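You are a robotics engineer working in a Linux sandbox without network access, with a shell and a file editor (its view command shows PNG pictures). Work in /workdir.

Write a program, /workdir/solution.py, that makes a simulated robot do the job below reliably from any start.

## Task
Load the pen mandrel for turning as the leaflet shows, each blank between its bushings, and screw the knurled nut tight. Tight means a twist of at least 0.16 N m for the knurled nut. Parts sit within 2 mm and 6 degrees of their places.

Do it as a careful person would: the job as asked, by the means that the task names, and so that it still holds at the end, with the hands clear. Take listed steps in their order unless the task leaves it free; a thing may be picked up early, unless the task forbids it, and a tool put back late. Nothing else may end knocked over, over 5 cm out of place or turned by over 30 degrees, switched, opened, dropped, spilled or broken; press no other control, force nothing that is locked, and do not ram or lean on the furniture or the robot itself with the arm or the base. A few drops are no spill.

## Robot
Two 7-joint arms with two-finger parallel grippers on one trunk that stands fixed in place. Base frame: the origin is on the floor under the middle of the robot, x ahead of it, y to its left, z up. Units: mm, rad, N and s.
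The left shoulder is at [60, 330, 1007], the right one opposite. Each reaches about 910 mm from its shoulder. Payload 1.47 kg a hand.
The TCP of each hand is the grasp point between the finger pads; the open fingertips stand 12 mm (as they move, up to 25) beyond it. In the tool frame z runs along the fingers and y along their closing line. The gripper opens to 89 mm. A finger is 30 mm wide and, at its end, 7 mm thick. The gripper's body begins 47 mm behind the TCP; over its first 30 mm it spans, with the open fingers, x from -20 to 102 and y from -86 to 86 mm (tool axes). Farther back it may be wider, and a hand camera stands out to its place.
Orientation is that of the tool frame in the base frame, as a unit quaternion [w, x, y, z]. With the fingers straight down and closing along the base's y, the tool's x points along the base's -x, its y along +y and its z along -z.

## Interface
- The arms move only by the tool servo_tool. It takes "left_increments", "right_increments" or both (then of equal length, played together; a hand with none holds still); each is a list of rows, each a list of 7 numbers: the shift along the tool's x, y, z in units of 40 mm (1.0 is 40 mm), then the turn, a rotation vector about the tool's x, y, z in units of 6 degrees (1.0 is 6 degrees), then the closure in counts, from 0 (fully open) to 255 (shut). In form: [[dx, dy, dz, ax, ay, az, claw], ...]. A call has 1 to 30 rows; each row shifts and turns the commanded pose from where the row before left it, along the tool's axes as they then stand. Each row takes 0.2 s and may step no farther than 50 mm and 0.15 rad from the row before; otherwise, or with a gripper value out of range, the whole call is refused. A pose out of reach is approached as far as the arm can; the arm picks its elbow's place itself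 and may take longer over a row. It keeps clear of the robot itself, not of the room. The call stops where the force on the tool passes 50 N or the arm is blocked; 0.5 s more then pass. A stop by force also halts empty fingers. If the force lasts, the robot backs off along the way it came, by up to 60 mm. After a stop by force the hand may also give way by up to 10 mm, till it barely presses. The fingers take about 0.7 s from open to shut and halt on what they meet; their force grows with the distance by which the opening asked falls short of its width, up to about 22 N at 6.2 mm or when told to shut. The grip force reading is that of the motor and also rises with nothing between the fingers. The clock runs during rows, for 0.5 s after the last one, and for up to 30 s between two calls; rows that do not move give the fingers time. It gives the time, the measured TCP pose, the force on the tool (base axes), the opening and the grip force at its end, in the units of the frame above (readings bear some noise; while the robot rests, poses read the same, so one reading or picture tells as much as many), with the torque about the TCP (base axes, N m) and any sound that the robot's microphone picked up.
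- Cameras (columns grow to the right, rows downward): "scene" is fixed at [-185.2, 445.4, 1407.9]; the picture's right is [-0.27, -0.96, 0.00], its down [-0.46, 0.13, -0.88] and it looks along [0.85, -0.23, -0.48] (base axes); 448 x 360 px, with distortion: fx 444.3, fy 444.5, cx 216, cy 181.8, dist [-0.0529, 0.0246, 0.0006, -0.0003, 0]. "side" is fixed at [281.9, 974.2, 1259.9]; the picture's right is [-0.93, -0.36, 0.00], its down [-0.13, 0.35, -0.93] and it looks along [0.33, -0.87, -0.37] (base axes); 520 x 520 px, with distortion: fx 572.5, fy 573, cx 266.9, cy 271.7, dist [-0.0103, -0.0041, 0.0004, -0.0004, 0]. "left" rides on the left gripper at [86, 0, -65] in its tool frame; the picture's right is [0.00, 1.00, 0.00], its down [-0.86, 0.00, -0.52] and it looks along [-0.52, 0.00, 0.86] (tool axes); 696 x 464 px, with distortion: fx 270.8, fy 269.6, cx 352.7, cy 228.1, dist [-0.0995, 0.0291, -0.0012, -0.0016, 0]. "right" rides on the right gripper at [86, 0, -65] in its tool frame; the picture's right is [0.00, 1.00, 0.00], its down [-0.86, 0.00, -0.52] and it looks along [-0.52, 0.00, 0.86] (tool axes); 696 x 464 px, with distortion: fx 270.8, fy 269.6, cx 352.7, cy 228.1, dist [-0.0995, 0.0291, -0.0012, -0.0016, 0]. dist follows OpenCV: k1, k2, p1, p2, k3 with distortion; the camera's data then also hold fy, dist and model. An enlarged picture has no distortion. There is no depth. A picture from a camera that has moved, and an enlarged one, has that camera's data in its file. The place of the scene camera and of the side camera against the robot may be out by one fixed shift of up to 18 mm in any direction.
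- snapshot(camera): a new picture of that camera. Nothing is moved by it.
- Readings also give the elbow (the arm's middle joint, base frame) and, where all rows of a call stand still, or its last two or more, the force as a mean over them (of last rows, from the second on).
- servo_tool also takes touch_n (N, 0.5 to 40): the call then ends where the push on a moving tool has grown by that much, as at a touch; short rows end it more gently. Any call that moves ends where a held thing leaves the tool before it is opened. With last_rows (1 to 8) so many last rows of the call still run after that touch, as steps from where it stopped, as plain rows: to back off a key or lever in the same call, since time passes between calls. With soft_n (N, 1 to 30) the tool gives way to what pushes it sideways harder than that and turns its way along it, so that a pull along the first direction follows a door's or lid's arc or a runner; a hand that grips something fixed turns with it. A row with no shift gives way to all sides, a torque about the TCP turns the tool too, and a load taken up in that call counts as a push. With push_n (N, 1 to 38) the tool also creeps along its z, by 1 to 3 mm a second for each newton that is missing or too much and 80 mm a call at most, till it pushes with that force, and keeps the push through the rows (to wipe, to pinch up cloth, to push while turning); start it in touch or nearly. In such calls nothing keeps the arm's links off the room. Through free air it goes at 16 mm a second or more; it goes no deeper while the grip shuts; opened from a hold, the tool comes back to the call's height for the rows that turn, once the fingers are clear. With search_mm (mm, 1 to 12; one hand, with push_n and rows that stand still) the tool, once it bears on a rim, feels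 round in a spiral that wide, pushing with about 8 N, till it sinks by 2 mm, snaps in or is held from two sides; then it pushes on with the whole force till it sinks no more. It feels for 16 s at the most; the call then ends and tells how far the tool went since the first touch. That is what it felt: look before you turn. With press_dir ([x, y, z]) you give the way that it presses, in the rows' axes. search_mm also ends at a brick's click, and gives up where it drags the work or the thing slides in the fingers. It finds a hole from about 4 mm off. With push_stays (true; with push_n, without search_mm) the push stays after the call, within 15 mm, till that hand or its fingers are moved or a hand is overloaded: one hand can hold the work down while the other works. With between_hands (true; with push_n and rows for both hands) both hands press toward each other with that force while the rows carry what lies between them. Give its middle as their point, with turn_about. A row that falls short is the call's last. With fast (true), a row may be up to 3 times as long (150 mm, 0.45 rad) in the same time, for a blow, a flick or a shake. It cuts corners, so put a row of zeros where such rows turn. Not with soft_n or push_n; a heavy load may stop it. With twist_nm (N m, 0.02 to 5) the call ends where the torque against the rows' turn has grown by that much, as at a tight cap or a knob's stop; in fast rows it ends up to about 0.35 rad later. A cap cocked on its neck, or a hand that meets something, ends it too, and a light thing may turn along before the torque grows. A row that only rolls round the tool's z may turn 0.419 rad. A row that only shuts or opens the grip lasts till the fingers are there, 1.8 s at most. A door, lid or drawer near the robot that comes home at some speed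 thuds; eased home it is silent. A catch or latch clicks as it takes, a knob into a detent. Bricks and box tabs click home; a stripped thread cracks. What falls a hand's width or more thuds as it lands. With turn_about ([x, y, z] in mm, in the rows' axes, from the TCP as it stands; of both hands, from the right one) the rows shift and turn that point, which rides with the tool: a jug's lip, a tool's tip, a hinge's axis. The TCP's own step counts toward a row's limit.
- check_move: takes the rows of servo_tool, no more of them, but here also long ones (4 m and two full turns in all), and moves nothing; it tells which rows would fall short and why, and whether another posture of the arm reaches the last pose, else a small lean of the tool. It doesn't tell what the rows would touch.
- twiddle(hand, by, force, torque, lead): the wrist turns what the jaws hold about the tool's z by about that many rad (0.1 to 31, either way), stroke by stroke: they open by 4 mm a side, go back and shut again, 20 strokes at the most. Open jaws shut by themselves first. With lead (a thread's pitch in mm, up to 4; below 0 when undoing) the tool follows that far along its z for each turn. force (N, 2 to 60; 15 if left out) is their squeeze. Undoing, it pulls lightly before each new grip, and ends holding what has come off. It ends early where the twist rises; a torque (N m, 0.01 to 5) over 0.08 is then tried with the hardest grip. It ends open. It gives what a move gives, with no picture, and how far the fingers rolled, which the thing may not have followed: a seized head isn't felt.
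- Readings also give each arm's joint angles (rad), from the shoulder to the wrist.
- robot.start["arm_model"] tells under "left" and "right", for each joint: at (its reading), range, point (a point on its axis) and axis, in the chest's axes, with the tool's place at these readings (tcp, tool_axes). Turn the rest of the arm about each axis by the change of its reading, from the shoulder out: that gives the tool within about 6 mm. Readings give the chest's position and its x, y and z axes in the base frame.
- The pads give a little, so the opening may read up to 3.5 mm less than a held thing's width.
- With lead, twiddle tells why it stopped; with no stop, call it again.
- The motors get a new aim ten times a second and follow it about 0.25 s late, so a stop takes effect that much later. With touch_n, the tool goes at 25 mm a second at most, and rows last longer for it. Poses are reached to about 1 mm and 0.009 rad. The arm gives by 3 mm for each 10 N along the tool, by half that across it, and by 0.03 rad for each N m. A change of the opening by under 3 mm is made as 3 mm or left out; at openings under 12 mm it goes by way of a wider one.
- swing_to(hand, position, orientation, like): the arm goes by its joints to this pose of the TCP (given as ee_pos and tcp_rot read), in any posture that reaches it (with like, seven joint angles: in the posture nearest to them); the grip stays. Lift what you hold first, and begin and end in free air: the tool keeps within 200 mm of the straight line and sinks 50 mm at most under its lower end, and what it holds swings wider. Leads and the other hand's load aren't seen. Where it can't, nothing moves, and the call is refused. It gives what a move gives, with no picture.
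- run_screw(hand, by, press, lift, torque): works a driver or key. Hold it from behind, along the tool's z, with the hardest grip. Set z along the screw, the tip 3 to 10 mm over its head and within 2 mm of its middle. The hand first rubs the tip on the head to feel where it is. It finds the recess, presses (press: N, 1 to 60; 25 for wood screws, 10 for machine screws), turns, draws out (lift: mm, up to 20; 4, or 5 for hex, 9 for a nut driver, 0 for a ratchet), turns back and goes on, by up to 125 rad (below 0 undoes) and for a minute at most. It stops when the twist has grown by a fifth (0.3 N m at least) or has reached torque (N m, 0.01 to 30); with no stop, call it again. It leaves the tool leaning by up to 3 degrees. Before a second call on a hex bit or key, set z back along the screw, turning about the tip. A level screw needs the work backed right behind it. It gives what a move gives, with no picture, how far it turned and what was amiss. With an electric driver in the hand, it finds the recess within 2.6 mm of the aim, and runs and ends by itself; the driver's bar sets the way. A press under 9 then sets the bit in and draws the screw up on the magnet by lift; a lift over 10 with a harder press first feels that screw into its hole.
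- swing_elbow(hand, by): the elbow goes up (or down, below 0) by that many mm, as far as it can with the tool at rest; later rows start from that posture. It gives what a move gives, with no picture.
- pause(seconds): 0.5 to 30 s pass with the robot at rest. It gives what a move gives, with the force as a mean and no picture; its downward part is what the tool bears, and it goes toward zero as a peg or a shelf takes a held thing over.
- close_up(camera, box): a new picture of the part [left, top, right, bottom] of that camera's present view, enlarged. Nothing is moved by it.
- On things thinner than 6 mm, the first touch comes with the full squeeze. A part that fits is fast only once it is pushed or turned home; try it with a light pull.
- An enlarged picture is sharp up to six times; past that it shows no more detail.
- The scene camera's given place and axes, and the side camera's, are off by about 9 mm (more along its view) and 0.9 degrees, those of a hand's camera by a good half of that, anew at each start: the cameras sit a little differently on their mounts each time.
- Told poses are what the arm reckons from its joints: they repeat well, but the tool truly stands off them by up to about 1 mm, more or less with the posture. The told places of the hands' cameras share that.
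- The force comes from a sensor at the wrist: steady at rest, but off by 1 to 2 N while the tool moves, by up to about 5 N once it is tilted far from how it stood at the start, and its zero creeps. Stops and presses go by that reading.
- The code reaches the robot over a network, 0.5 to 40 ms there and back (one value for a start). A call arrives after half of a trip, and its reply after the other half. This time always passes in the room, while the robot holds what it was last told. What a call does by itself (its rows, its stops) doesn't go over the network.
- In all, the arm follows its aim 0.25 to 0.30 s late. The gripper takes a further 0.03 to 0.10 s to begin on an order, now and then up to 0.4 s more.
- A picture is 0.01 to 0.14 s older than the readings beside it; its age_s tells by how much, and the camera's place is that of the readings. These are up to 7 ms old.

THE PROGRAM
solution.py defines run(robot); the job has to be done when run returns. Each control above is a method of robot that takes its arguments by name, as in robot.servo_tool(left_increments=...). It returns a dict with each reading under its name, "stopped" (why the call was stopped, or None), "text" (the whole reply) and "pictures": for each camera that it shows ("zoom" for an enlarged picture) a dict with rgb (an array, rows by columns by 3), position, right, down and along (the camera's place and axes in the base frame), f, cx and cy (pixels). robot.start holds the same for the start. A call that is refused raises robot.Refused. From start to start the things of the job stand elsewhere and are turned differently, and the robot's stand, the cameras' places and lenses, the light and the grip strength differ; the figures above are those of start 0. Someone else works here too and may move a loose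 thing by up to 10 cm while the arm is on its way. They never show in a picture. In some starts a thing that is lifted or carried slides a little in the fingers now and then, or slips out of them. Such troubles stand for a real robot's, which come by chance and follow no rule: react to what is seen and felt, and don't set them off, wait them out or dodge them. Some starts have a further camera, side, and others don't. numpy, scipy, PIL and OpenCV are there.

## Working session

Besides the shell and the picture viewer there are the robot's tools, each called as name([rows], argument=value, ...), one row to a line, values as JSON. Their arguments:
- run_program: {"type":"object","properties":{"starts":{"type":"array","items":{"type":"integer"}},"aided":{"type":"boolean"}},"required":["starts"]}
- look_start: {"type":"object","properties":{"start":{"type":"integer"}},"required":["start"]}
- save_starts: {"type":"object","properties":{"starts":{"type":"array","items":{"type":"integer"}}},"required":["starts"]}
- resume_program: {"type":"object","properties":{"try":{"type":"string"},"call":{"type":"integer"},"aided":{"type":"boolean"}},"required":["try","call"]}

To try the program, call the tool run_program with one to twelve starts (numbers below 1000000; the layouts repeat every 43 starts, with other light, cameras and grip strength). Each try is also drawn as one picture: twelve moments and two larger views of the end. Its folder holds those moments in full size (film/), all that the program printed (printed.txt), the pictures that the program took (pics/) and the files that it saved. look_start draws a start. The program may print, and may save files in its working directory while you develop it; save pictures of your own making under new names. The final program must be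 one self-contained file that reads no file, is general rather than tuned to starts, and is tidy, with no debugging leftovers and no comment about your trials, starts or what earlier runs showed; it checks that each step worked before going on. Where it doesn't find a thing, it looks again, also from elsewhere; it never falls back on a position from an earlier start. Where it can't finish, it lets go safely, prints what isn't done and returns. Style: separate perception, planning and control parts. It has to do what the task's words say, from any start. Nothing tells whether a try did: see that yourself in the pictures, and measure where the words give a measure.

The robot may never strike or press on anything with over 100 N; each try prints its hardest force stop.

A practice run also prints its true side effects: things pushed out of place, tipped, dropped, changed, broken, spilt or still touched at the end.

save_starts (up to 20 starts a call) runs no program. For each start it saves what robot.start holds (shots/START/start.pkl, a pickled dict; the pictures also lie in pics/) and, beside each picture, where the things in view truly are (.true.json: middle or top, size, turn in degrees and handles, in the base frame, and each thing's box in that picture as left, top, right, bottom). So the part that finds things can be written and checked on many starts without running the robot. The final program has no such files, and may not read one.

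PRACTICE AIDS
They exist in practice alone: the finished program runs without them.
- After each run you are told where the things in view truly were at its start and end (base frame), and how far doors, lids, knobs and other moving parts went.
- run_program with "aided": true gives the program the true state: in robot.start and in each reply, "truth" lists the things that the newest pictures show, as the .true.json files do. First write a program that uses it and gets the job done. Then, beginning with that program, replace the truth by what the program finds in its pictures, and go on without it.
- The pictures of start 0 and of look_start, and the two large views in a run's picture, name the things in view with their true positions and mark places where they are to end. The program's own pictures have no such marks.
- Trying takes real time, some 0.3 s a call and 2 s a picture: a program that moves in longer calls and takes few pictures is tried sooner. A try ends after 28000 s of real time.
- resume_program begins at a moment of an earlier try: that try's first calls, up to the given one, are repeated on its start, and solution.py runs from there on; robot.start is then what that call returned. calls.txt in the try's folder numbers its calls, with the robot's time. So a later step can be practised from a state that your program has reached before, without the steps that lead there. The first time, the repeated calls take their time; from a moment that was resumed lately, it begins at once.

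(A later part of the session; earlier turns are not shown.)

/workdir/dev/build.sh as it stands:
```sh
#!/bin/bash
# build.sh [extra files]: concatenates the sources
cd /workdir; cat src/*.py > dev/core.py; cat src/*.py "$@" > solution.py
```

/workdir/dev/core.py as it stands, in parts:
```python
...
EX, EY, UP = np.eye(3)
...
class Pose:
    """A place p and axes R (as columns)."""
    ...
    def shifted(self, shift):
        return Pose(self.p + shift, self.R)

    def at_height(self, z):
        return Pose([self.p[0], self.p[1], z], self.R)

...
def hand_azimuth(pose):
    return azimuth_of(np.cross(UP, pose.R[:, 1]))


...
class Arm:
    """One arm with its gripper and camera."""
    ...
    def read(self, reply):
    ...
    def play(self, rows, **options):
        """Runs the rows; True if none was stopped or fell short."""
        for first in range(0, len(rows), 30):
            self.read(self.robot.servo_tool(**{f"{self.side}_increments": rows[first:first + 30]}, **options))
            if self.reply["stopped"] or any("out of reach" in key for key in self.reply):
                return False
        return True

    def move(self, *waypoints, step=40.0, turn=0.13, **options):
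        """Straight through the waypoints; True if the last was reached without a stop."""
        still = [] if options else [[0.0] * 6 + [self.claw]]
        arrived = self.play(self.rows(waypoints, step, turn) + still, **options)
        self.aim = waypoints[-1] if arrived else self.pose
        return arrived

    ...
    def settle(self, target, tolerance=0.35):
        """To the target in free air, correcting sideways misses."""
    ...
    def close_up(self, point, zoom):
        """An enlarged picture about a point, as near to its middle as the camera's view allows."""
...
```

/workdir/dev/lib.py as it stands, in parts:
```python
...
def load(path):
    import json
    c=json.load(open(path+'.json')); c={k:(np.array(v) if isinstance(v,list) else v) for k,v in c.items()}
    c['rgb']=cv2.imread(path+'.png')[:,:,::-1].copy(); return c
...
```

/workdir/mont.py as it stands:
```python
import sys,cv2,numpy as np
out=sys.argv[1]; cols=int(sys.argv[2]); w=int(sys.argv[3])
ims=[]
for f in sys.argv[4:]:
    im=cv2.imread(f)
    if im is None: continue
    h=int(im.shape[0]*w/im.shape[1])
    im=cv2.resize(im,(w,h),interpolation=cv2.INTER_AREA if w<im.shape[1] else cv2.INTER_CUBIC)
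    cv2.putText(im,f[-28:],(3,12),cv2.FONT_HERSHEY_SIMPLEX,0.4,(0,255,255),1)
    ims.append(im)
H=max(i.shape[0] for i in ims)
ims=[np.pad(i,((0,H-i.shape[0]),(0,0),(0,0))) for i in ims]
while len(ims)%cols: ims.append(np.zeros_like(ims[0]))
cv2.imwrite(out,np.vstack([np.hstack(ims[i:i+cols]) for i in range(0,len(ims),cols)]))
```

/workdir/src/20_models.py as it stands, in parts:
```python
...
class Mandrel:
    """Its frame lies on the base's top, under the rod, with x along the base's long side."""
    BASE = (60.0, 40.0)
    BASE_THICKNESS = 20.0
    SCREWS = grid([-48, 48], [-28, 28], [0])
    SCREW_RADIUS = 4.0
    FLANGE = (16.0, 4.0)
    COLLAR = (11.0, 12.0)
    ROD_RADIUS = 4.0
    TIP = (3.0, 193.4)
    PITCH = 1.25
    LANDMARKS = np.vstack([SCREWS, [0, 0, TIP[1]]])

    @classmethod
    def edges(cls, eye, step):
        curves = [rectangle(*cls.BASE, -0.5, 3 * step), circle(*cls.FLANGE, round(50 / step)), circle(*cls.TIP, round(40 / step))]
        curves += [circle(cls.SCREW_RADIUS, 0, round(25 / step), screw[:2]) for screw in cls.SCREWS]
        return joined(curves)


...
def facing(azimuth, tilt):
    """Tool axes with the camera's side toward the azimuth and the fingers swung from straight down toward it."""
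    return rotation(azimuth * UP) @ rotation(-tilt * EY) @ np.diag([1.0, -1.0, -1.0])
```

```bash
cd /workdir && cut -c1-190 runs/012_start25/printed.txt | head -150; ls runs/012_start25/pics/*.png | xargs -n1 basename | tr '\n' ' '
```

```text
cal [ 688.17 -250.7   747.73] 89.94995283468702 [ 0.03 -1.14 -1.54  0.    0.    0.  ] [0.2  0.19 0.39 0.22 0.24 0.17]
===== spacer [754. -26. 737.]
tilt 56 ahead 0.0 up 2.5 contact 9.5 open 31.0 az 20 cost 0.0 | az 30 slide 0 cost 0.2
  31.9 above          p [742.1 -30.8 797.4] aim [0.32 0.59 0.51] F [-0.1  0.4  0. ] T [ 0.    0.04 -0.02] open 30.8 stop None
seen [ 0.37 -0.54  0.23] 0.8963390071221359 [0.91]
  36.7 settled        p [742.1 -31.1 778.4] aim [0. 0. 0.] F [-0.1  0.3 -0.1] T [ 0.02  0.02 -0.02] open 30.8 stop None
  38.1 down           p [743.1 -30.6 759. ] aim [-0.31 -0.15  0.13] F [-0.1  0.5  0.1] T [-0.01  0.05 -0.03] open 30.8 stop None
  40.4 shut           p [743.1 -30.5 758.9] aim [-0.31 -0.25  0.23] F [0.05 0.32 0.29] T [ 0.    0.08 -0.02] open 14.8 stop None
  42.0 lifted         p [742.9 -31.  778.4] aim [-0.11  0.25  0.73] F [0.3 0.5 0.2] T [-0.01  0.09 -0.01] open 14.8 stop None
  44.2 overhead       p [ 742.5  -29.3 1035.6] aim [-0.08 -0.91  0.53] F [0.2 0.4 0.2] T [ 0.    0.08 -0.01] open 14.8 stop None
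  48.5 hover          p [ 659.8 -267.7  980. ] aim [-0.62  0.4  -0.18] F [0.  0.4 0.2] T [ 0.    0.06 -0.02] open 14.8 stop None
held [-0.23  0.42 -0.03] [ 0.02  0.   -0.  ] 0.7493643499951952 [0.78] tip [0.34 0.47 0.  ] 0.9349948888043196
  52.1 centred        p [ 678.2 -255.5  974.4] aim [-0.06 -0.12 -0.61] F [0.2 0.3 0.3] T [0.01 0.08 0.  ] open 14.8 stop None
  53.5 entered        p [ 678.4 -255.5  969.5] aim [0. 0. 0.] F [0.  0.3 0.2] T [ 0.01  0.06 -0.02] open 14.8 stop stopped in row 4 (right hand): the force on the tool changed by as much as 
  54.7 released       p [ 678.4 -255.5  969.3] aim [0.  0.  0.2] F [-0.07  0.4   0.23] T [ 0.02  0.02 -0.04] open 22.8 stop None
  56.1 backed         p [ 648.1 -272.9  972.6] aim [-0.03 -0.07 -0.1 ] F [0.  0.5 0. ] T [ 0.01  0.03 -0.04] open 22.8 stop None
  57.3 up             p [ 648.1 -272.8 1035.4] aim [-0.03 -0.17  0.73] F [0.  0.5 0.1] T [ 0.    0.06 -0.04] open 22.8 stop None
===== steel bushing [592. -34. 754.]
tilt 62 ahead 1.5 up 2.5 contact 8.0 open 30.0 az -10 cost 2.2 | az 30 slide 0 cost 0.2
  68.6 above          p [579.4 -32.7 815.8] aim [-0.7   1.04  0.17] F [0.1 0.2 0.1] T [-0.01  0.09  0.01] open 30.0 stop None
seen [ 0.13 -1.15  0.11] 0.7471059718685745 [0.76]
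  72.2 settled        p [578.9 -32.5 796.2] aim [-0.07 -0.3  -0.13] F [0.1 0.3 0.1] T [-0.02  0.08  0.  ] open 30.0 stop None
  73.7 down           p [579.1 -32.7 772. ] aim [-0.27 -0.1   0.07] F [0.1 0.1 0.4] T [0.   0.12 0.03] open 30.0 stop None
  76.1 shut           p [579.1 -32.7 771.9] aim [-0.27 -0.1   0.17] F [0.14 0.24 0.3 ] T [-0.04  0.09 -0.03] open 14.0 stop None
  77.7 lifted         p [579.1 -32.8 791.9] aim [-0.27 -0.    0.17] F [ 0.3  0.2 -0.1] T [-0.01  0.08  0.01] open 14.0 stop None
  79.9 overhead       p [ 578.7  -31.1 1036.5] aim [ 0.   -0.56 -0.37] F [0.2 0.5 0. ] T [-0.03  0.09 -0.02] open 14.0 stop None
REFUSED it found no way there; nothing moved
travel failed [ 0.07  0.07  0.01  2.07  1.68  0.39 -1.9 ] t: 79.9
left_ee_pos: [300.1, 380.0, 1169.6]
left_tcp_rot: [0.001, 1.0, 0.0, -0.002]
left_ft_force: [-0.1, -0.3, -0.5]
left_torque: [0.05, -0.02, 0.0]
left_opening: 88.8
left_finger_force: 0.1
left_joint angles: [-0.215, -0.695, 0.005, 2.042, 0.003, 1.796, -0.209]
left_elbow: [-84.1, 298.9, 1266.0]
r
  83.7 hover          p [ 658.6 -267.2  979. ] aim [-0.23 -0.51 -0.6 ] F [0.  0.8 0. ] T [-0.01  0.05 -0.07] open 14.0 stop None
held [-0.63  0.56 -0.2 ] [ 0.07 -0.21 -0.  ] 0.8792082563407041 [0.88] tip [ 0.61 -0.02  0.  ] 0.935378142585941
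  88.5 centred        p [ 677.5 -256.2  972. ] aim [-0.02 -0.23  0.2 ] F [0.2 0.2 0.1] T [0.02 0.08 0.01] open 14.0 stop None
  89.9 entered        p [ 677.4 -257.1  959.5] aim [0.08 0.67 0.7 ] F [0.  0.5 0.1] T [ 0.    0.06 -0.03] open 14.0 stop None
  92.6 lowered        p [ 677.5 -256.6  813.4] aim [-0.02  0.17 -0.6 ] F [-0.4  0.7  0.1] T [ 0.01  0.05 -0.04] open 13.7 stop None
  94.7 seated         p [ 677.6 -256.7  804.6] aim [0. 0. 0.] F [0.3 0.7 1. ] T [ 0.01  0.07 -0.02] open 13.7 stop stopped in row 8 (right hand): the force on the tool changed by as much as 
height over seat 3.830713570005514
  95.8 released       p [ 677.6 -256.9  804.3] aim [0.  0.2 0.3] F [0.02 0.36 0.22] T [ 0.01  0.04 -0.04] open 21.6 stop None
  97.2 backed         p [ 645.4 -268.3  808.5] aim [ 1.87 -5.87 -0.9 ] F [ 0.1  0.5 -0.1] T [ 0.01  0.04 -0.04] open 21.6 stop None
  98.2 up             p [ 642.5 -265.9  810.2] aim [0. 0. 0.] F [0.  0.6 0.1] T [-0.01  0.05 -0.05] open 21.6 stop stopped in row 2 (right hand): the arm was blocked; the commanded pose is n
===== long blank [ 689. -427.  774.]
tilt 45 ahead 0.0 up 16.0 contact 40.0 open 38.0 az -10 cost 0.0 | az -0 slide 3 cost 0.4
travel failed [-0.15  0.06 -0.    2.07 -0.06  0.23  0.07] t: 99.9
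left_ee_pos: [299.8, 380.0, 1169.9]
left_tcp_rot: [0.001, 1.0, 0.0, -0.002]
left_ft_force: [0.0, -0.1, -0.3]
left_torque: [0.01, 0.0, 0.0]
left_opening: 88.8
left_finger_force: 0.0
left_joint angles: [-0.213, -0.695, 0.003, 2.042, 0.003, 1.796, -0.209]
left_elbow: [-84.1, 298.9, 1266.0]
righ
 100.8 above          p [ 641.1 -269.5  810. ] aim [0. 0. 0.] F [0.  0.7 0. ] T [-0.01  0.04 -0.06] open 37.6 stop stopped in row 2 (right hand): the arm was blocked; the commanded pose is n
seen [-0.03 -2.41 -0.95] 0.6727248302587263 [0.71]
 101.9 settled        p [ 640.6 -273.6  812.3] aim [0. 0. 0.] F [0.  0.5 0. ] T [ 0.    0.04 -0.05] open 37.6 stop stopped in row 3 (right hand): the arm was blocked; the commanded pose is n
 103.4 down           p [ 641.6 -280.9  807.4] aim [0. 0. 0.] F [-0.1  0.5  0. ] T [-0.01  0.03 -0.04] open 37.6 stop stopped in row 5 (right hand): the arm was blocked; the commanded pose i
 106.0 shut           p [ 640.4 -279.5  807.2] aim [ 1.2 -1.4  0.2] F [0.09 0.61 0.1 ] T [ 0.    0.05 -0.03] open 0.0 stop None
 107.6 lifted         p [ 640.8 -279.5  827.2] aim [ 0.8 -1.4  0.2] F [-0.1  0.4 -0.1] T [ 0.01  0.02 -0.04] open 0.0 stop None
 108.5 overhead       p [ 641.7 -285.6  843.9] aim [0. 0. 0.] F [-0.2  0.4 -0.1] T [ 0.01  0.01 -0.03] open 0.0 stop stopped in row 2 (right hand): the arm was blocked; the commanded pose is
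 113.6 hover          p [ 689.6  -90.2 1001.2] aim [ 0.37 -0.5   0.03] F [-0.1  0.3 -0.1] T [-0.03  0.02 -0.01] open 0.0 stop None
held [0.   1.56 0.11] [0.16 0.09 0.04] 0.1200365848698882 [0.1] tip [-0.14 -0.88  0.  ] 0.7342680888000698
 114.8 centred        p [715.1 -90.2 995.2] aim [-0.31  0.07  0.16] F [ 0.1  0.2 -0.1] T [-0.02  0.04  0.  ] open 0.0 stop None
 116.3 entered        p [714.9 -89.9 983.4] aim [-0.11 -0.23 -0.04] F [ 0.1  0.2 -0.1] T [-0.01  0.05  0.01] open 0.0 stop None
 118.9 lowered        p [714.2 -89.8 848. ] aim [ 0.59 -0.33 -0.04] F [-0.1  0.1  0.3] T [0.   0.05 0.01] open 0.0 stop None
 121.7 seated         p [714.1 -89.6 826.4] aim [ 0.69 -0.53 -0.44] F [0.1 0.7 0. ] T [-0.06  0.05 -0.04] open 0.0 stop None
height over seat -9.81576310891603
 123.0 released       p [714.  -89.7 826.3] aim [ 0.79 -0.43 -0.34] F [0.18 0.44 0.  ] T [-0.02  0.06  0.  ] open 30.0 stop None
 124.5 backed         p [679.5 -89.8 829. ] aim [ 0.29 -0.3  -0.04] F [-0.1  0.4 -0.1] T [-0.04  0.02 -0.02] open 30.0 stop None
 126.5 up             p [ 679.3  -89.8 1061.7] aim [ 0.49 -0.3  -0.57] F [ 0.3  0.4 -0.1] T [-0.04  0.06 -0.02] open 30.0 stop None
===== brass bushing [566. -81. 758.]
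tilt 45 ahead 0.0 up 1.5 contact 9.5 open 33.0 az 20 cost 0.2 | az -0 slide 0 cost 0.1
 134.0 above          p [560.2 -83.5 832.4] aim [-0.84  0.08  0.38] F [0.  0.6 0. ] T [-0.03  0.03 -0.05] open 32.8 stop None
seen [ 0.61 -0.07  0.12] 0.9016743747055537 [0.9]
 136.4 settled        p [559.7 -83.5 813.4] aim [ 0.26  0.02 -0.5 ] F [0.  0.3 0. ] T [ 0.    0.03 -0.02] open 32.8 stop None
 138.3 down           p [560.6 -83.3 782. ] aim [-0.64 -0.18 -0.1 ] F [-0.2  0.7  0.2] T [-0.05  0.03 -0.06] open 32.8 stop None
 140.6 shut           p [560.5 -83.4 781.9] aim [-0.54 -0.08  0.  ] F [-0.16  0.6   0.03] T [-0.02  0.04 -0.04] open 16.0 stop None
 142.2 lifted         p [560.5 -83.1 801.9] aim [-0.54 -0.38  0.  ] F [ 0.   0.5 -0.4] T [-0.02  0.01 -0.04] open 16.0 stop None
 144.4 overhead       p [ 558.1  -83.1 1036.5] aim [ 1.26 -0.32 -0.37] F [-0.2  0.4 -0.1] T [-0.01  0.02 -0.03] open 16.0 stop None
 146.8 hover          p [ 658.3 -250.2  987.9] aim [ 0.84 -0.55  0.01] F [ 0.1  0.5 -0.2] T [-0.04  0.04 -0.04] open 16.0 stop None
held [0.05 1.11 0.35] [-0.17 -1.34 -0.  ] 0.8891702258244466 [0.86] tip [ 0.32 -0.31  0.  ] 0.9245211482221385
 149.2 centred        p [ 682.3 -249.6  982.3] aim [-0.08 -0.33 -0.04] F [ 0.2  0.6 -0.3] T [-0.05  0.05 -0.04] open 16.0 stop None
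 150.6 entered        p [ 681.7 -249.6  977.6] aim [0. 0. 0.] F [ 0.2  0.3 -0.3] T [-0.03  0.05 -0.02] open 16.0 stop stopped in row 4 (right hand): the force on the tool changed by as much 
 151.8 released       p [ 681.7 -249.6  977.6] aim [0. 0. 0.] F [ 0.11  0.31 -0.1 ] T [-0.01  0.04  0.  ] open 25.2 stop None
 153.3 backed         p [ 646.8 -249.6  980.7] aim [-0.1   0.03 -0.1 ] F [-0.1  0.3  0.2] T [-0.03  0.05 -0.01] open 25.2 stop None
 154.5 up             p [ 646.8 -249.6 1036.3] aim [-0.1   0.03 -0.17] F [-0.1  0.5 -0.1] T [-0.03  0.03 -0.03] open 25.2 stop None
===== short blank [ 663. -497.  769.]
tilt 45 ahead 0.0 up 16.0 contact 31.0 open 38.0 az -55 cost 0.4 | az -0 slide 0 cost 0.1
 158.8 above          p [ 659.2 -491.3  861.7] aim [-0.24  0.07  0.56] F [0.  0.1 0.1] T [-0.05  0.06  0.01] open 38.4 stop None
seen [-0.2  -1.22  0.36] 0.9481703239575859 [0.95]
 161.2 settled        p [ 658.7 -492.3  842.6] aim [ 0.05 -0.16  0.01] F [0.  0.4 0.4] T [-0.05  0.07  0.02] open 38.4 stop None
 164.0 down           p [ 658.8 -492.2  789.3] aim [-0.05 -0.26  0.31] F [-0.1  0.3  0.2] T [-0.07  0.05  0.03] open 38.4 stop None
 166.3 shut           p [ 658.8 -492.2  789.3] aim [-0.05 -0.26  0.31] F [-0.1   0.27  0.19] T [-0.09  0.05  0.02] open 22.0 stop None
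 167.9 lifted         p [ 658.6 -492.3  808.7] aim [ 0.15 -0.16  0.91] F [-0.1  0.4  0.1] T [-0.06  0.05  0.03] open 22.0 stop None
 169.8 overhead       p [ 657.3 -490.9 1043.1] aim [0. 0. 0.] F [ 0.   0.  -0.3] T [-0.09  0.03  0.04] open 0.0 stop stopped in row 7 (right hand): the held thing left the tool; the commande
 172.8 hover          p [ 655.8 -250.5  995.1] aim [ 0.29  0.05 -0.  ] F [-0.1  0.5  0.1] T [-0.03  0.04 -0.02] open 0.0 stop None
held [-3.09 -0.95 -0.  ] [-0.03  0.41  0.18] 0.2644134702680888 [0.25] tip [-2.4 -2.4  0. ] 0.0
 176.5 centred        p [ 681.5 -254.1  988.9] aim [0.1  0.28 0.17] F [0.1 0.4 0.1] T [-0.04  0.06 -0.01] open 0.0 stop None
 177.9 entered        p [ 681.3 -253.6  977. ] aim [ 0.3  -0.22  0.07] F [-0.1  0.2  0.3] T [-0.01  0.06  0.  ] open 0.0 stop None
 178.9 lowered        p [ 681.2 -254.2  969.4] aim [0. 0. 0.] F [0.3 0.5 0.5] T [-0.06  0.05 -0.04] open 0.0 stop stopped in row 3 (right hand): the force on the tool passed its limit at 50 
 180.2 seated         p [ 681.1 -254.1  969.4] aim [0. 0. 0.] F [0.5 0.5 0.8] T [-0.04  0.05 -0.03] open 0.0 stop stopped in row 4 (right hand): the force on the tool changed by as much as w
height over seat 69.74906167144218
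 181.6 released       p [ 680.8 -253.8  968.9] aim [ 0.3 -0.3  0.5] F [-0.07  0.25  0.4 ] T [-0.02  0.02  0.  ] open 30.0 stop None
 183.0 backed         p [ 645.9 -253.5  971.9] aim [ 0.2  -0.57  0.5 ] F [0.  0.3 0. ] T [-0.02  0.04 -0.01] open 30.0 stop None
 184.4 up             p [ 645.5 -253.6 1060.8] aim [ 0.6  -0.47  0.33] F [0.2 0.6 0. ] T [-0.05  0.05 -0.04] open 30.0 stop None
===== black bushing [ 575. -133.  754.]
tilt 45 ahead 0.0 up 1.5 contact 9.5 open 32.0 az 20 cost 0.1 | az -0 slide 0 cost 0.1
 193.6 above          p [ 568.4 -135.2  825.1] aim [-0.04 -0.22  0.18] F [0.  0.5 0.3] T [-0.03  0.07 -0.04] open 32.8 stop None
seen [-0.32 -0.86  0.25] 0.8848946298754828 [0.89]
 194.9 settled        p [ 568.3 -136.1  805.6] aim [-0.26 -0.17 -0.07] F [-0.2  0.3  0.2] T [ 0.    0.04 -0.02] open 32.8 stop None
 196.4 down           p [ 568.7 -136.   781.3] aim [-0.66 -0.27  0.23] F [-0.1  0.5  0.5] T [-0.04  0.08 -0.03] open 32.8 stop None
 198.8 shut           p [ 568.6 -135.   781.1] aim [-0.56 -1.27  0.43] F [-0.13  0.39  0.32] T [-0.03  0.04 -0.03] open 16.0 stop None
 200.4 lifted         p [ 568.6 -135.3  801.4] aim [-0.56 -0.97  0.13] F [-0.3  0.5  0.1] T [-0.02  0.03 -0.04] open 16.0 stop None
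 202.4 overhead       p [ 568.2 -135.7 1036.4] aim [ 0.16  0.28 -0.27] F [0.  0.3 0. ] T [ 0.    0.05 -0.02] open 16.0 stop None
 205.5 hover          p [ 658.8 -249.3  986.8] aim [ 1.37 -0.32  0.7 ] F [0.  0.6 0.1] T [-0.05  0.08 -0.04] open 16.0 stop None
held [ 0.71 -0.46  0.35] [-0.48  0.49  0.  ] 0.8885185295001741 [0.91] tip [0.42 0.13 0.  ] 0.9265057014511355
 210.3 centred        p [ 682.6 -250.1  982. ] aim [0. 0. 0.] F [-0.3  0.5  0.2] T [-0.04  0.05 -0.03] open 15.6 stop None
 211.9 entered        p [ 681.8 -249.9  970. ] aim [ 0.    0.   -0.16] F [ 0.   0.3 -0.1] T [-0.01  0.05 -0.01] open 15.6 stop None
 212.9 lowered        p [ 682.1 -250.4  945.5] aim [-0.3   0.5  -0.06] F [0.  0.6 0.1] T [0.01 0.05 0.  ] open 15.6 stop None
 215.7 seated         p [ 682.1 -250.3  923.7] aim [-0.3   0.4  -0.26] F [-0.1  0.7  0.3] T [-0.02  0.09 -0.02] open 15.6 stop None
height over seat -9.751716628967415
 216.9 released       p [ 682.2 -250.3  923.7] aim [-0.4   0.4  -0.26] F [-0.14  0.4   0.34] T [-0.02  0.08 -0.01] open 24.8 stop None
 218.3 backed         p [ 646.1 -250.8  926.8] aim [ 0.7   0.93 -0.36] F [0.1 0.3 0. ] T [-0.03  0.06 -0.01] open 24.8 stop None
 219.7 up             p [ 645.8 -249.6 1036.4] aim [ 1.   -0.27 -0.27] F [-0.1  0.2  0.1] T [-0.01  0.05  0.  ] open 24.8 stop None
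===== spacer [ 612. -302.  737.]
tilt 45 ahead 0.0 up 2.5 contact 10.5 open 31.0 az 3 cost 0.0 | az -0 slide 0 cost 0.1
 227.2 above          p [ 605.5 -303.5  799.9] aim [-0.55  1.13 -0.13] F [-0.2  0.3  0.2] T [-0.01  0.03  0.  ] open 30.8 stop None
seen [-0.07 -2.54  0.  ] 0.05844106651681629 [0.05]
 232.0 settled        p [ 605.1 -304.8  780. ] aim [-0.21 -0.11 -0.23] F [-0.2  0.2  0.2] T [0.   0.04 0.  ] open 30.8 stop None
 233.3 down           p [ 604.7 -304.7  760.5] aim [ 0.19 -0.21  0.27] F [0.  0.3 0.2] T [-0.01  0.06 -0.01] open 30.8 stop None
 235.7 shut           p [ 604.7 -304.7  760.5] aim [ 0.19 -0.21  0.27] F [-0.06  0.41  0.3 ] T [-0.02  0.08 -0.01] open 0.0 stop None
 237.3 lifted         p [ 604.2 -304.6  780.2] aim [ 0.69 -0.31  0.57] F [-0.1  0.5  0.1] T [-0.03  0.04 -0.02] open 0.0 stop None
 239.5 overhead       p [ 604.  -300.9 1036.5] aim [ 0.95 -1.47 -0.37] F [-0.2  0.3  0.2] T [-0.02  0.04 -0.01] open 0.0 stop None
 242.0 hover          p [ 658.4 -250.2  982.1] aim [ 1.07 -0.38 -0.46] F [0.1 0.1 0.1] T [0.   0.06 0.02] open 0.0 stop None
held [-3.  -1.8  0. ] [0. 0. 0.] 0.0 [0.] tip [-2.4 -2.4  0. ] 0.0
 244.4 centred        p [ 681.6 -254.6  975.4] aim [-0.03 -0.2   0.24] F [-0.2  0.6  0.2] T [-0.04  0.05 -0.03] open 0.0 stop None
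 246.1 entered        p [ 681.5 -254.3  969.6] aim [0. 0. 0.] F [0.1 0.2 0.8] T [-0.01  0.06  0.  ] open 0.0 stop stopped in row 4 (right hand): the force on the tool changed by as much as w
 247.6 released       p [ 681.5 -254.3  969.6] aim [0. 0. 0.] F [-0.17  0.38  0.5 ] T [-0.04  0.05 -0.03] open 22.8 stop None
 249.0 backed         p [ 646.7 -254.7  971.6] aim [-0.2   0.43  1.  ] F [0.1 0.4 0.1] T [-0.03  0.05 -0.02] open 22.8 stop None
 250.2 up             p [ 646.6 -255.  1035.5] aim [-0.1   0.73  0.63] F [-0.3  0.5  0.6] T [-0.04  0.08 -0.03] open 22.8 stop None
===== knurled nut [ 626. -142.  752.]
tilt 0 ahead -15.0 up 1.5 contact 9.5 open 41.6 az 20 cost 0.4 | az -0 slide 0 cost 0.1
 255.7 above          p [ 624.9 -142.3  814.3] aim [1.1  0.3  0.56] F [-0.4  0.2  0. ] T [-0.04 -0.06  0.  ] open 42.0 stop None
seen [ 0.1  -0.56  0.34] 0.5297206689626206 [0.51]
000_left.png 000_right.png 000_scene.png 000_side.png 004_zoom.png 007_zoom.png 009_zoom.png 012_zoom.png 014_zoom.png 017_zoom.png 021_zoom.png 030_zoom.png 037_zoom.png 041_zoom.png 044_zoom.png 046_zoom.png 048_zoom.png 053_zoom.png 061_zoom.png 068_zoom.png 073_zoom.png 076_zoom.png 081_zoom.png 083_zoom.png 087_zoom.png 093_zoom.png 100_zoom.png 102_zoom.png 104_zoom.png 109_zoom.png 111_zoom.png 116_zoom.png 123_zoom.png 129_zoom.png 132_zoom.png 134_zoom.png 136_zoom.png 138_zoom.png 143_zoom.png 150_zoom.png 155_zoom.png 160_zoom.png 162_zoom.png 166_zoom.png 168_zoom.png 173_zoom.png 178_zoom.png 184_zoom.png 189_zoom.png 191_zoom.png 196_zoom.png 198_zoom.png 203_zoom.png 211_zoom.png 217_zoom.png 220_zoom.png 222_zoom.png 224_zoom.png 226_zoom.png 231_zoom.png 239_zoom.png 245_zoom.png 250_zoom.png 252_zoom.png 254_zoom.png 256_zoom.png 259_zoom.png 261_zoom.png 
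```

```bash
cd /workdir && P=runs/012_start25/pics; python3 mont.py v/a.png 4 490 $P/0{21,30,37,41,44,46,48,53,61,68,73,76,81,83}_zoom.png $P/1{16,23,29,32,34,36}_zoom.png
```

```text
(no output)
```

View /workdir/v/a.png

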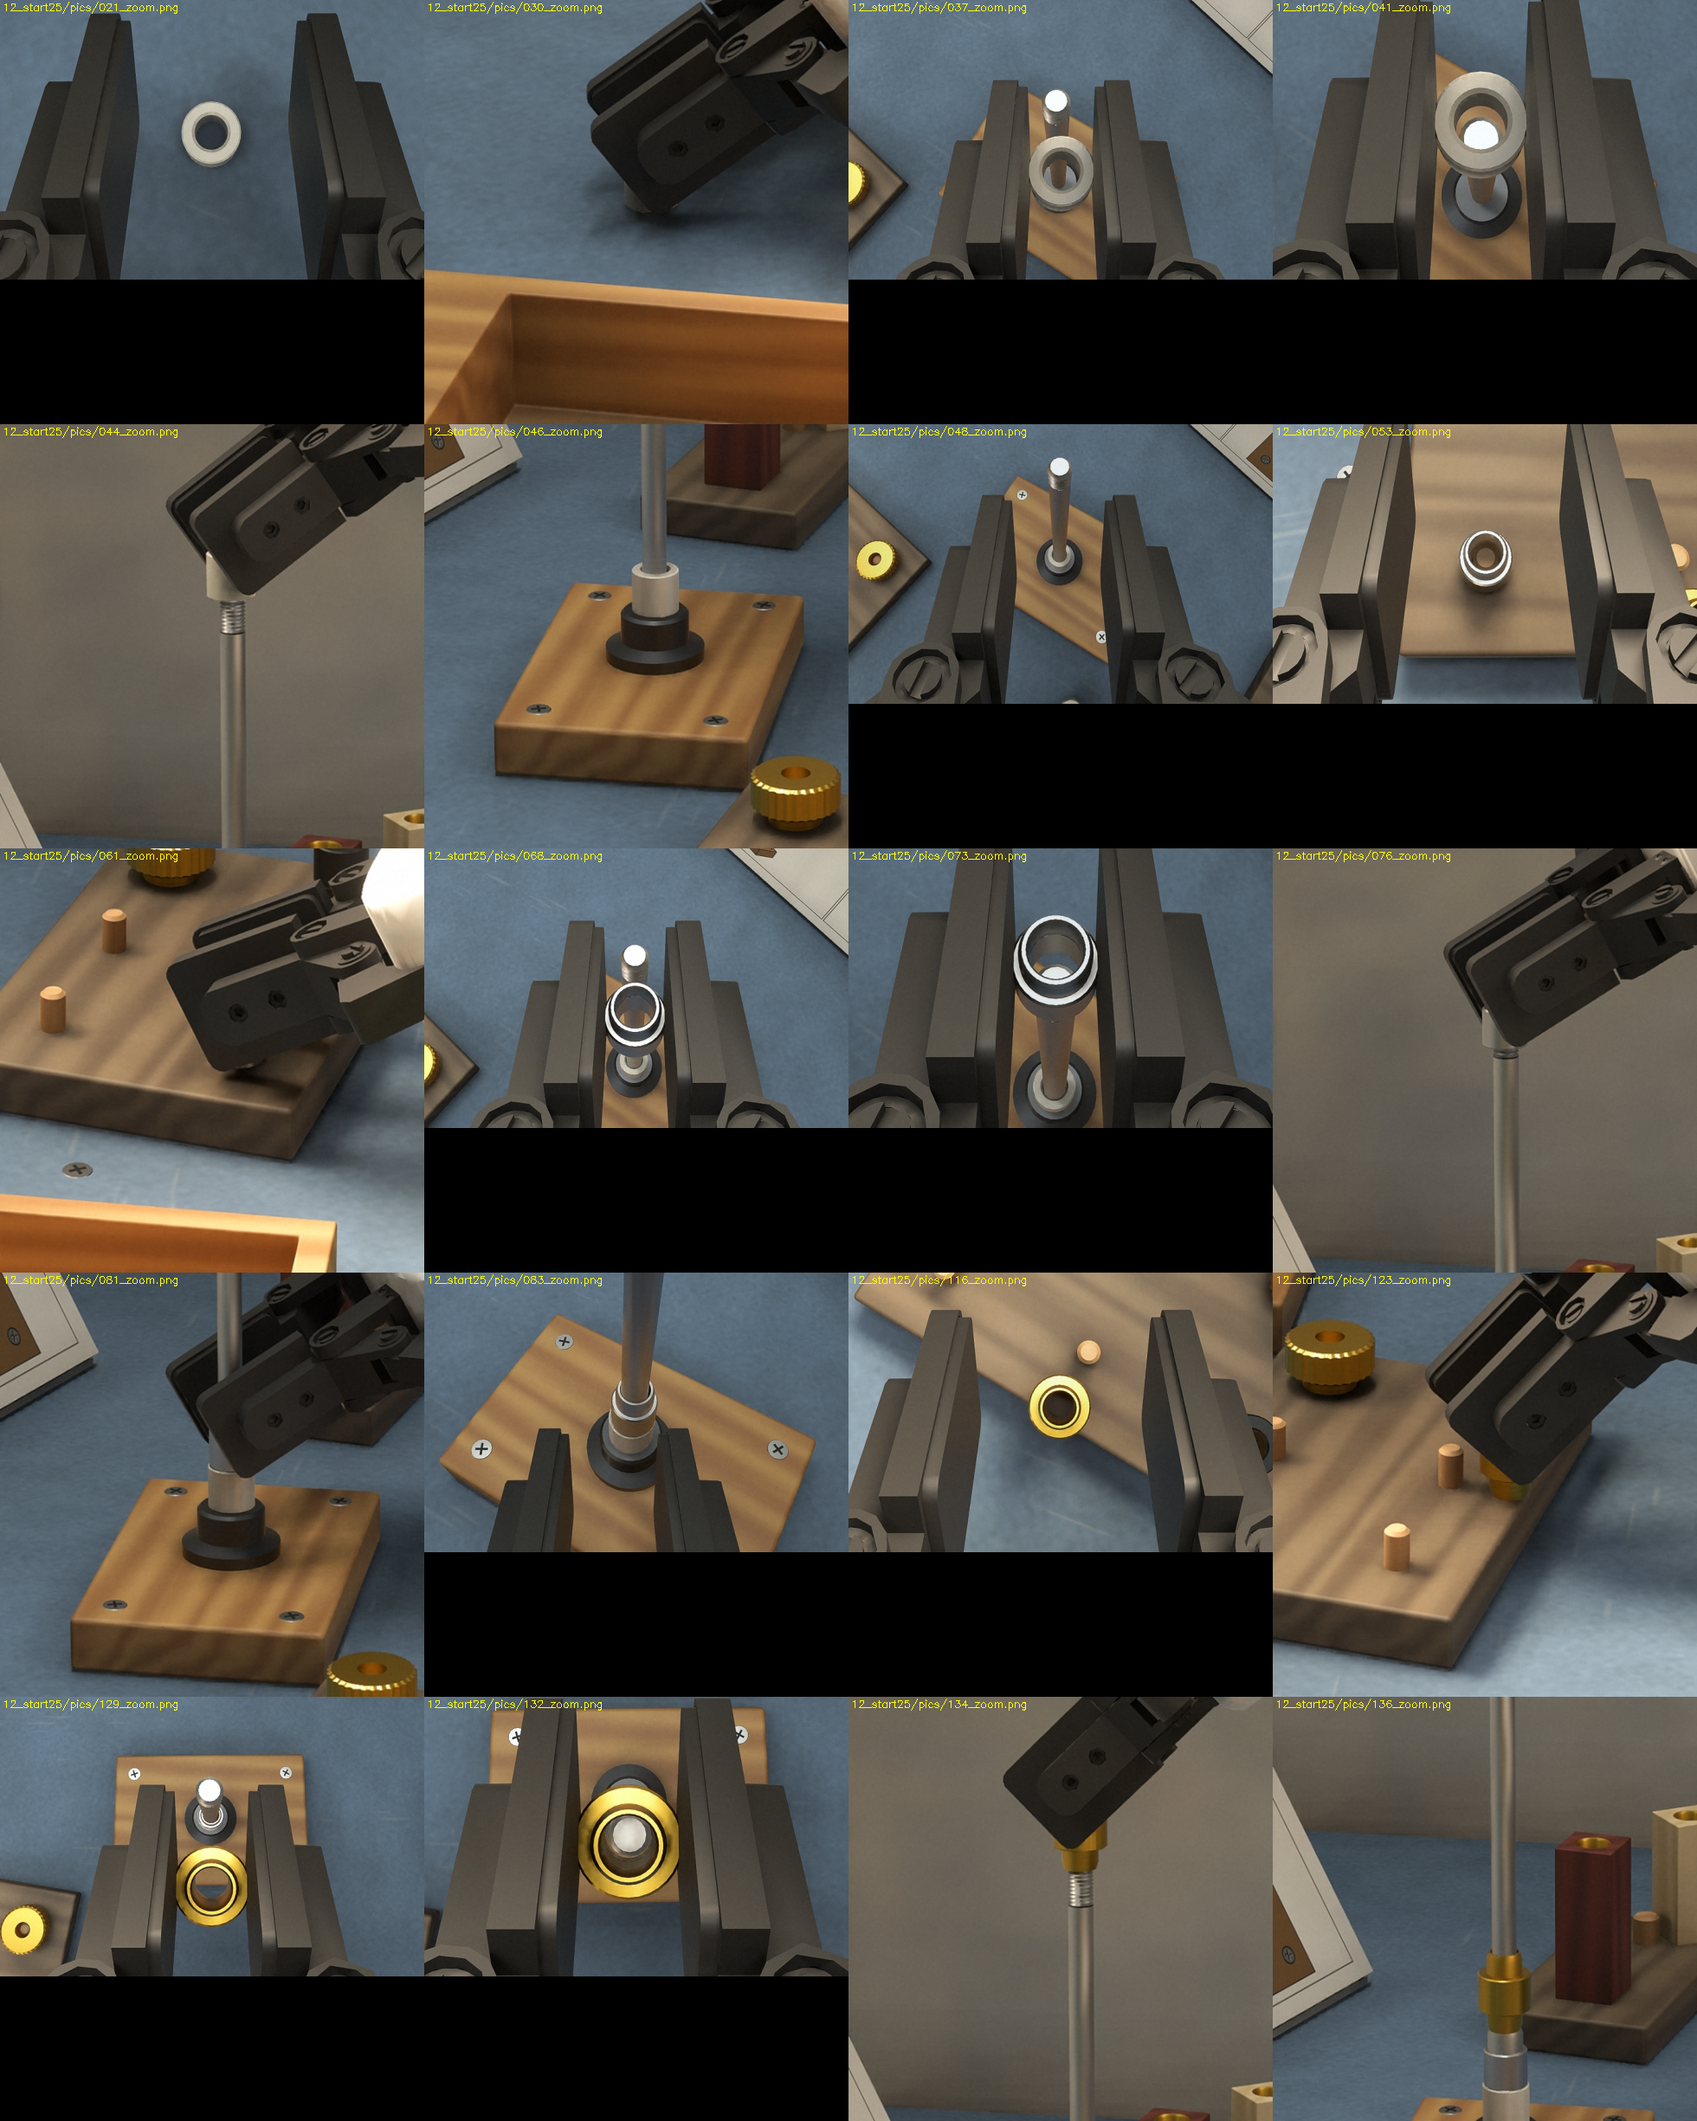

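View /workdir/runs/012_start25/film.png

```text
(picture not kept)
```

```bash
cd /workdir && sed -n 150,162p runs/012_start25/printed.txt | cut -c1-200; sed -n 26,48p runs/012_start25/calls.txt; P=runs/012_start25/pics; python3 mont.py v/a.png 3 500 $P/{231,239,245,250,252,254}_zoom.png
python3 - <<'E'
p='/workdir/src/20_models.py'
s=open(p).read()
s=s.replace('BASE_THICKNESS = 20.0','BASE_THICKNESS = 18.0').replace('COLLAR = (11.0, 12.0)','COLLAR = (11.0, 16.0)')
open(p,'w').write(s)
E
cat > dev/e7.py <<'E'

import pickle
np.set_printoptions(suppress=True,precision=2,linewidth=170)
def log(arm,what):
    print(f"{arm.reply['t']:6.1f} {what:14} p {arm.pose.p-P0} F {arm.force} open {arm.opening} stop {str(arm.reply['stopped'])[:150]}",{k:v for k,v in arm.reply.items() if not k.startswith(('left_','right_','chest','text','pict','t','stop','hardest'))})
def run(robot):
    global P0
    st=pickle.load(open('/workdir/shots/25/start.pkl','rb'))
    for k in ('arm_model','pictures'): 
        if not robot.start.get(k): robot.start[k]=st[k]
    arm=Arm(robot,'right'); arm.claw=255
    home=arm.pose; P0=home.p; ax=facing(hand_azimuth(home),0)
    print(arm.joints)
    def back():
        arm.aim=arm.pose
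        arm.move(arm.pose.at_height(P0[2]-8),step=15,soft_n=3) if arm.pose.p[2]<P0[2]-9 else None
        arm.aim=arm.pose
        arm.move(Pose(arm.pose.at_height(P0[2]+1).p,home.R),step=5); 
    for mode in ('touch12','search'):
        for off in ((0,0),(0.8,0),(-0.8,0),(0,1.5),(1.5,0),(-2.2,0)):
            arm.settle(home.shifted(ax@np.r_[off,0])); log(arm,f'{mode}{off}')
            if mode=='touch12':
                arm.move(arm.aim.shifted(-14*UP),step=2,touch_n=10); log(arm,'  ->')
            else:
                arm.play([[0.0]*6+[255]]*2,push_n=6,search_mm=3,press_dir=(arm.pose.R.T@-UP).tolist()); log(arm,'  ->')
            if arm.pose.p[2]<P0[2]-9: print('     lateral',ax.T@(arm.pose.p-P0))
            back()
            arm.close_up(P0+ax@[11,0,25],5)
E
dev/build.sh dev/e7.py
```

```text
seen [ 0.1  -0.56  0.34] 0.5297206689626206 [0.51]
 260.5 settled        p [ 626.3 -142.5  795.4] aim [-0.2  -0.06 -0.2 ] F [-0.3  0.1  0.4] T [-0.01 -0.04  0.  ] open 42.0 stop None
 261.9 down           p [ 626.4 -142.5  775.1] aim [-0.3  -0.06  0.1 ] F [-0.2  0.3  0.2] T [-0.03 -0.03  0.01] open 42.0 stop None
 264.2 shut           p [ 626.4 -142.5  775.3] aim [-0.3  -0.06 -0.1 ] F [-0.12  0.23  0.28] T [-0.04 -0.01  0.  ] open 26.0 stop None
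 265.9 lifted         p [ 626.  -142.5  795.7] aim [ 0.1  -0.06 -0.5 ] F [-0.2  0.2 -0.3] T [-0.03 -0.02  0.  ] open 26.0 stop None
 267.5 overhead       p [ 625.6 -142.2  976.6] aim [0. 0. 0.] F [-0.3  0.1 -0.1] T [-0.01 -0.05  0.01] open 0.0 stop stopped in row 6 (right hand): the held thing left the tool; the commanded pose is 
 270.1 hover          p [ 661.3 -250.4  981.5] aim [ 0.48 -0.4   0.08] F [-0.2  0.1  0.2] T [ 0.   -0.03  0.  ] open 0.0 stop None
held [ 2.78  0.04 -0.08] [0.03 0.05 0.  ] 0.17705972215803056 [0.22] tip [-0.13 -0.12  0.  ] 0.7683737611222891
 274.9 centred        p [ 685.1 -250.1  975.3] aim [0. 0. 0.] F [-0.5  0.2  0.5] T [-0.03 -0.07  0.  ] open 0.0 stop None
 277.1 nut down       p [ 685.7 -251.4  966. ] aim [0. 0. 0.] F [-0.2  0.2  0.8] T [-0.03  0.01  0.01] open 0.0 stop stopped in row 6 (right hand): the force on the tool changed by as much as was aske
depth 5.507670180495211
 279.2 twiddle        p [ 685.8 -251.4  966. ] aim [0. 0. 0.] F [-0.29  0.22  0.42] T [-0.02 -0.03  0.  ] open 0.0 stop the jaws are shut, and hold nothing
t: 279.2
26 44.2 s servo_tool
27 47.4 s swing_to
28 48.5 s servo_tool
29 48.6 s close_up
30 49.8 s servo_tool
31 51.0 s servo_tool
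32 52.1 s servo_tool
33 52.2 s close_up
34 53.5 s servo_tool
35 53.5 s close_up
36 54.7 s servo_tool
37 54.7 s close_up
38 56.1 s servo_tool
39 56.1 s close_up
40 57.3 s servo_tool
41 66.6 s swing_to
42 68.6 s servo_tool
43 68.6 s close_up
44 69.8 s servo_tool
45 71.0 s servo_tool
46 72.2 s servo_tool
47 73.7 s servo_tool
48 74.9 s servo_tool
```

View /workdir/v/a.png

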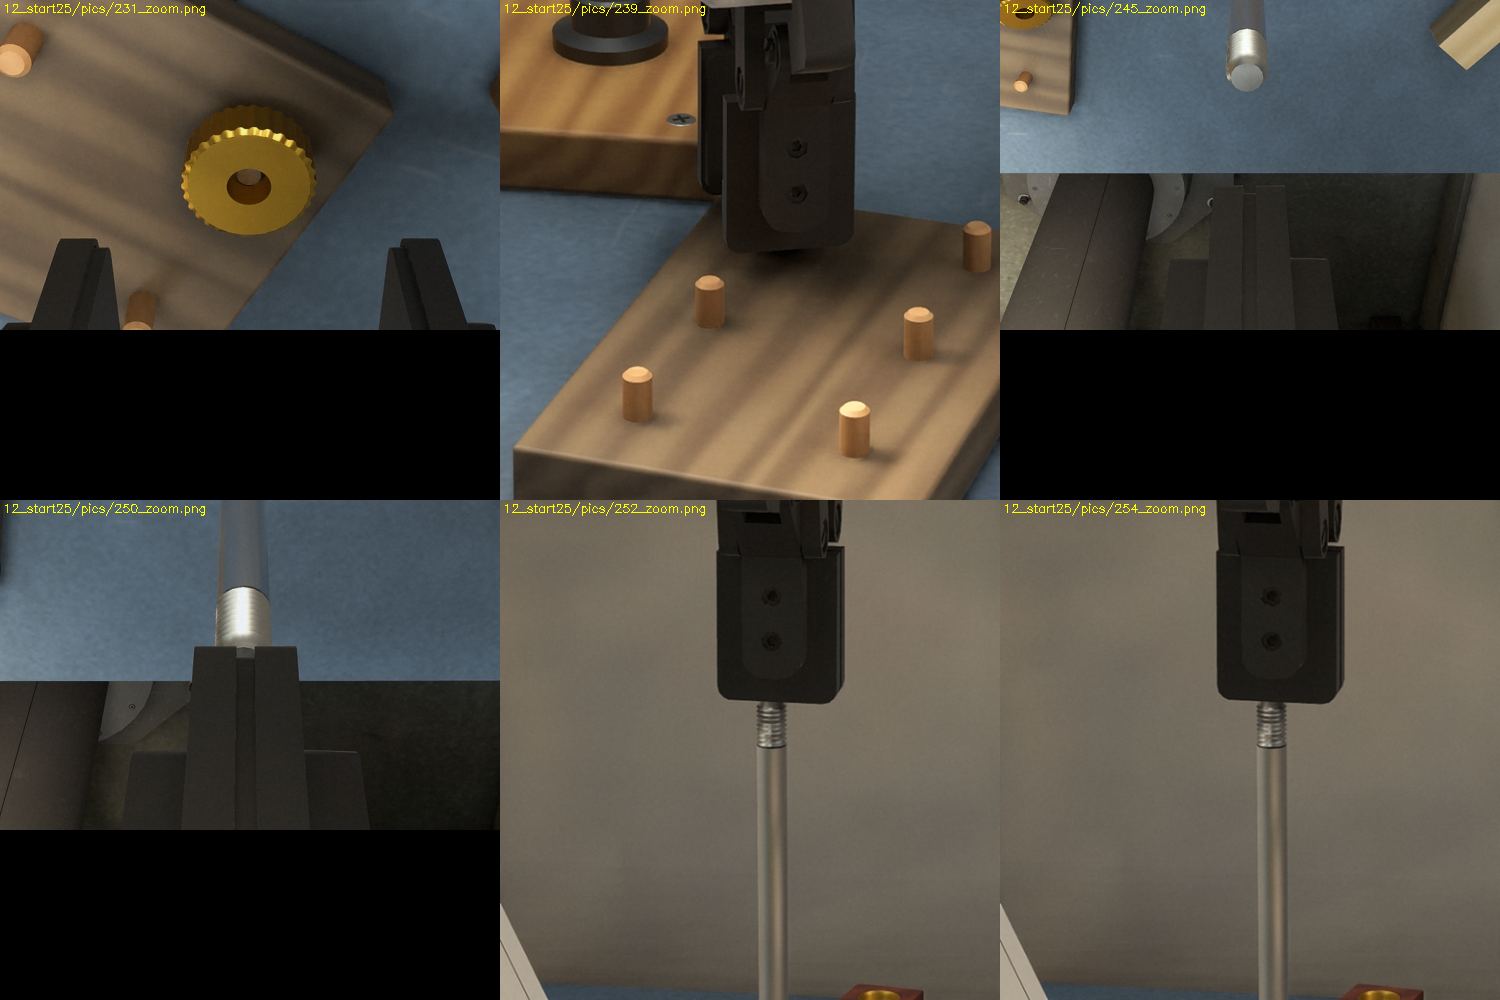

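resume_program(try="012_start25", call=32)

```text
start 25: the program ran to its end; ended at 200 s after 86 calls; force stops 0; side effects: pen spacer0 is still touched; picture: runs/013_start25/film.png
truly, at the start (base frame, mm): spacer middle [754.0, -26.0, 737.0], turned -70.0 degrees; steel bushing middle [592.0, -34.0, 754.0], turned -100.0 degrees; long pen blank middle [689.0, -427.0, 774.0], turned -100.0 degrees; brass bushing middle [566.0, -81.0, 758.0], turned -160.0 degrees; short pen blank middle [663.0, -497.0, 769.0], turned 125.0 degrees; black bushing middle [575.0, -133.0, 754.0], turned -100.0 degrees; spacer middle [612.0, -302.0, 737.0], turned 18.0 degrees; knurled nut middle [626.0, -142.0, 752.0], turned -100.0 degrees
truly, at the end (base frame, mm): spacer middle [687.0, -251.0, 954.0], turned -61.0 degrees; steel bushing middle [592.0, -34.0, 754.0], turned -100.0 degrees; long pen blank middle [689.0, -427.0, 774.0], turned -100.0 degrees; brass bushing middle [566.0, -81.0, 758.0], turned -160.0 degrees; short pen blank middle [663.0, -497.0, 769.0], turned 125.0 degrees; black bushing middle [575.0, -133.0, 754.0], turned -100.0 degrees; spacer middle [612.0, -302.0, 737.0], turned 18.0 degrees; knurled nut middle [626.0, -142.0, 752.0], turned -100.0 degrees; bushing board middle [609.0, -88.0, 743.0], turned -100.0 degrees; mandrel leaflet middle [939.0, -295.0, 863.0], turned -109.0 degrees; blank stand middle [683.0, -456.0, 743.0], turned -100.0 degrees
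uch as was asked; the commanded pose now lies on the row's line, as far along as t {"right joints allow a turn about the tool's z of": [4.887, -1.047]}
  92.2 touch12(-2.2, 0) p [-1.8 -0.8  0.2] F [0.  0.7 0.1] open 14.8 stop None {"right joints allow a turn about the tool's z of": [4.887, -1.047]}
  94.2   ->           p [ -1.   -0.5 -13.6] F [3.4 1.4 1. ] open 14.8 stop None {"right joints allow a turn about the tool's z of": [4.887, -1.047]}
     lateral [-1.12 -0.07 13.6 ]
 101.1 search(0, 0)   p [ 0.1 -0.8 -0.1] F [-0.1  0.8  0.3] open 14.8 stop None {"right joints allow a turn about the tool's z of": [4.887, -1.047]}
 110.5   ->           p [ -0.4  -0.5 -80.4] F [-0.54  0.48  0.72] open 14.8 stop None {"right joints allow a turn about the tool's z of": [6.283, -0.698]}
     lateral [-0.6   0.23 80.4 ]
 116.8 search(0.8, 0) p [0.4 0.4 0.6] F [-0.3  0.2 -0.1] open 14.8 stop None {"right joints allow a turn about the tool's z of": [4.887, -1.047]}
 126.2   ->           p [ -0.4  -0.7 -79.5] F [-0.35  0.17  0.59] open 14.8 stop None {"right joints allow a turn about the tool's z of": [6.283, -0.698]}
     lateral [-0.7   0.41 79.5 ]
 132.5 search(-0.8, 0) p [-0.6 -0.2  0.3] F [-0.3  0.4 -0.4] open 14.8 stop None {"right joints allow a turn about the tool's z of": [4.887, -1.047]}
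 142.1   ->           p [ -0.6  -0.6 -80.3] F [-0.22  0.48  0.12] open 14.8 stop None {"right joints allow a turn about the tool's z of": [6.283, -0.698]}
     lateral [-0.82  0.22 80.3 ]
 149.6 search(0, 1.5) p [ 1.1 -1.3 -0.6] F [-0.2  0.7 -0.1] open 14.8 stop None {"right joints allow a turn about the tool's z of": [4.887, -1.047]}
 159.3   ->           p [ -0.5  -1.1 -80.4] F [-0.69  0.69  1.23] open 14.8 stop None {"right joints allow a turn about the tool's z of": [6.283, -0.698]}
     lateral [-0.98  0.7  80.4 ]
 166.8 search(1.5, 0) p [ 1.7 -0.4  0.1] F [-0.3  0.5 -0.1] open 14.8 stop None {"right joints allow a turn about the tool's z of": [4.887, -1.047]}
 177.2   ->           p [ -0.9  -1.  -79.6] F [-0.47  0.71  1.39] open 14.8 stop None {"right joints allow a turn about the tool's z of": [6.283, -0.698]}
     lateral [-1.28  0.42 79.6 ]
 184.7 search(-2.2, 0) p [-1.2 -1.6 -0.6] F [-0.2  0.6  0. ] open 14.8 stop None {"right joints allow a turn about the tool's z of": [4.887, -1.047]}
 197.3   ->           p [ -1.2  -0.8 -79.4] F [2.45 2.1  1.15] open 14.8 stop None {"right joints allow a turn about the tool's z of": [6.283, -0.873]}
     lateral [-1.44  0.09 79.4 ]
```

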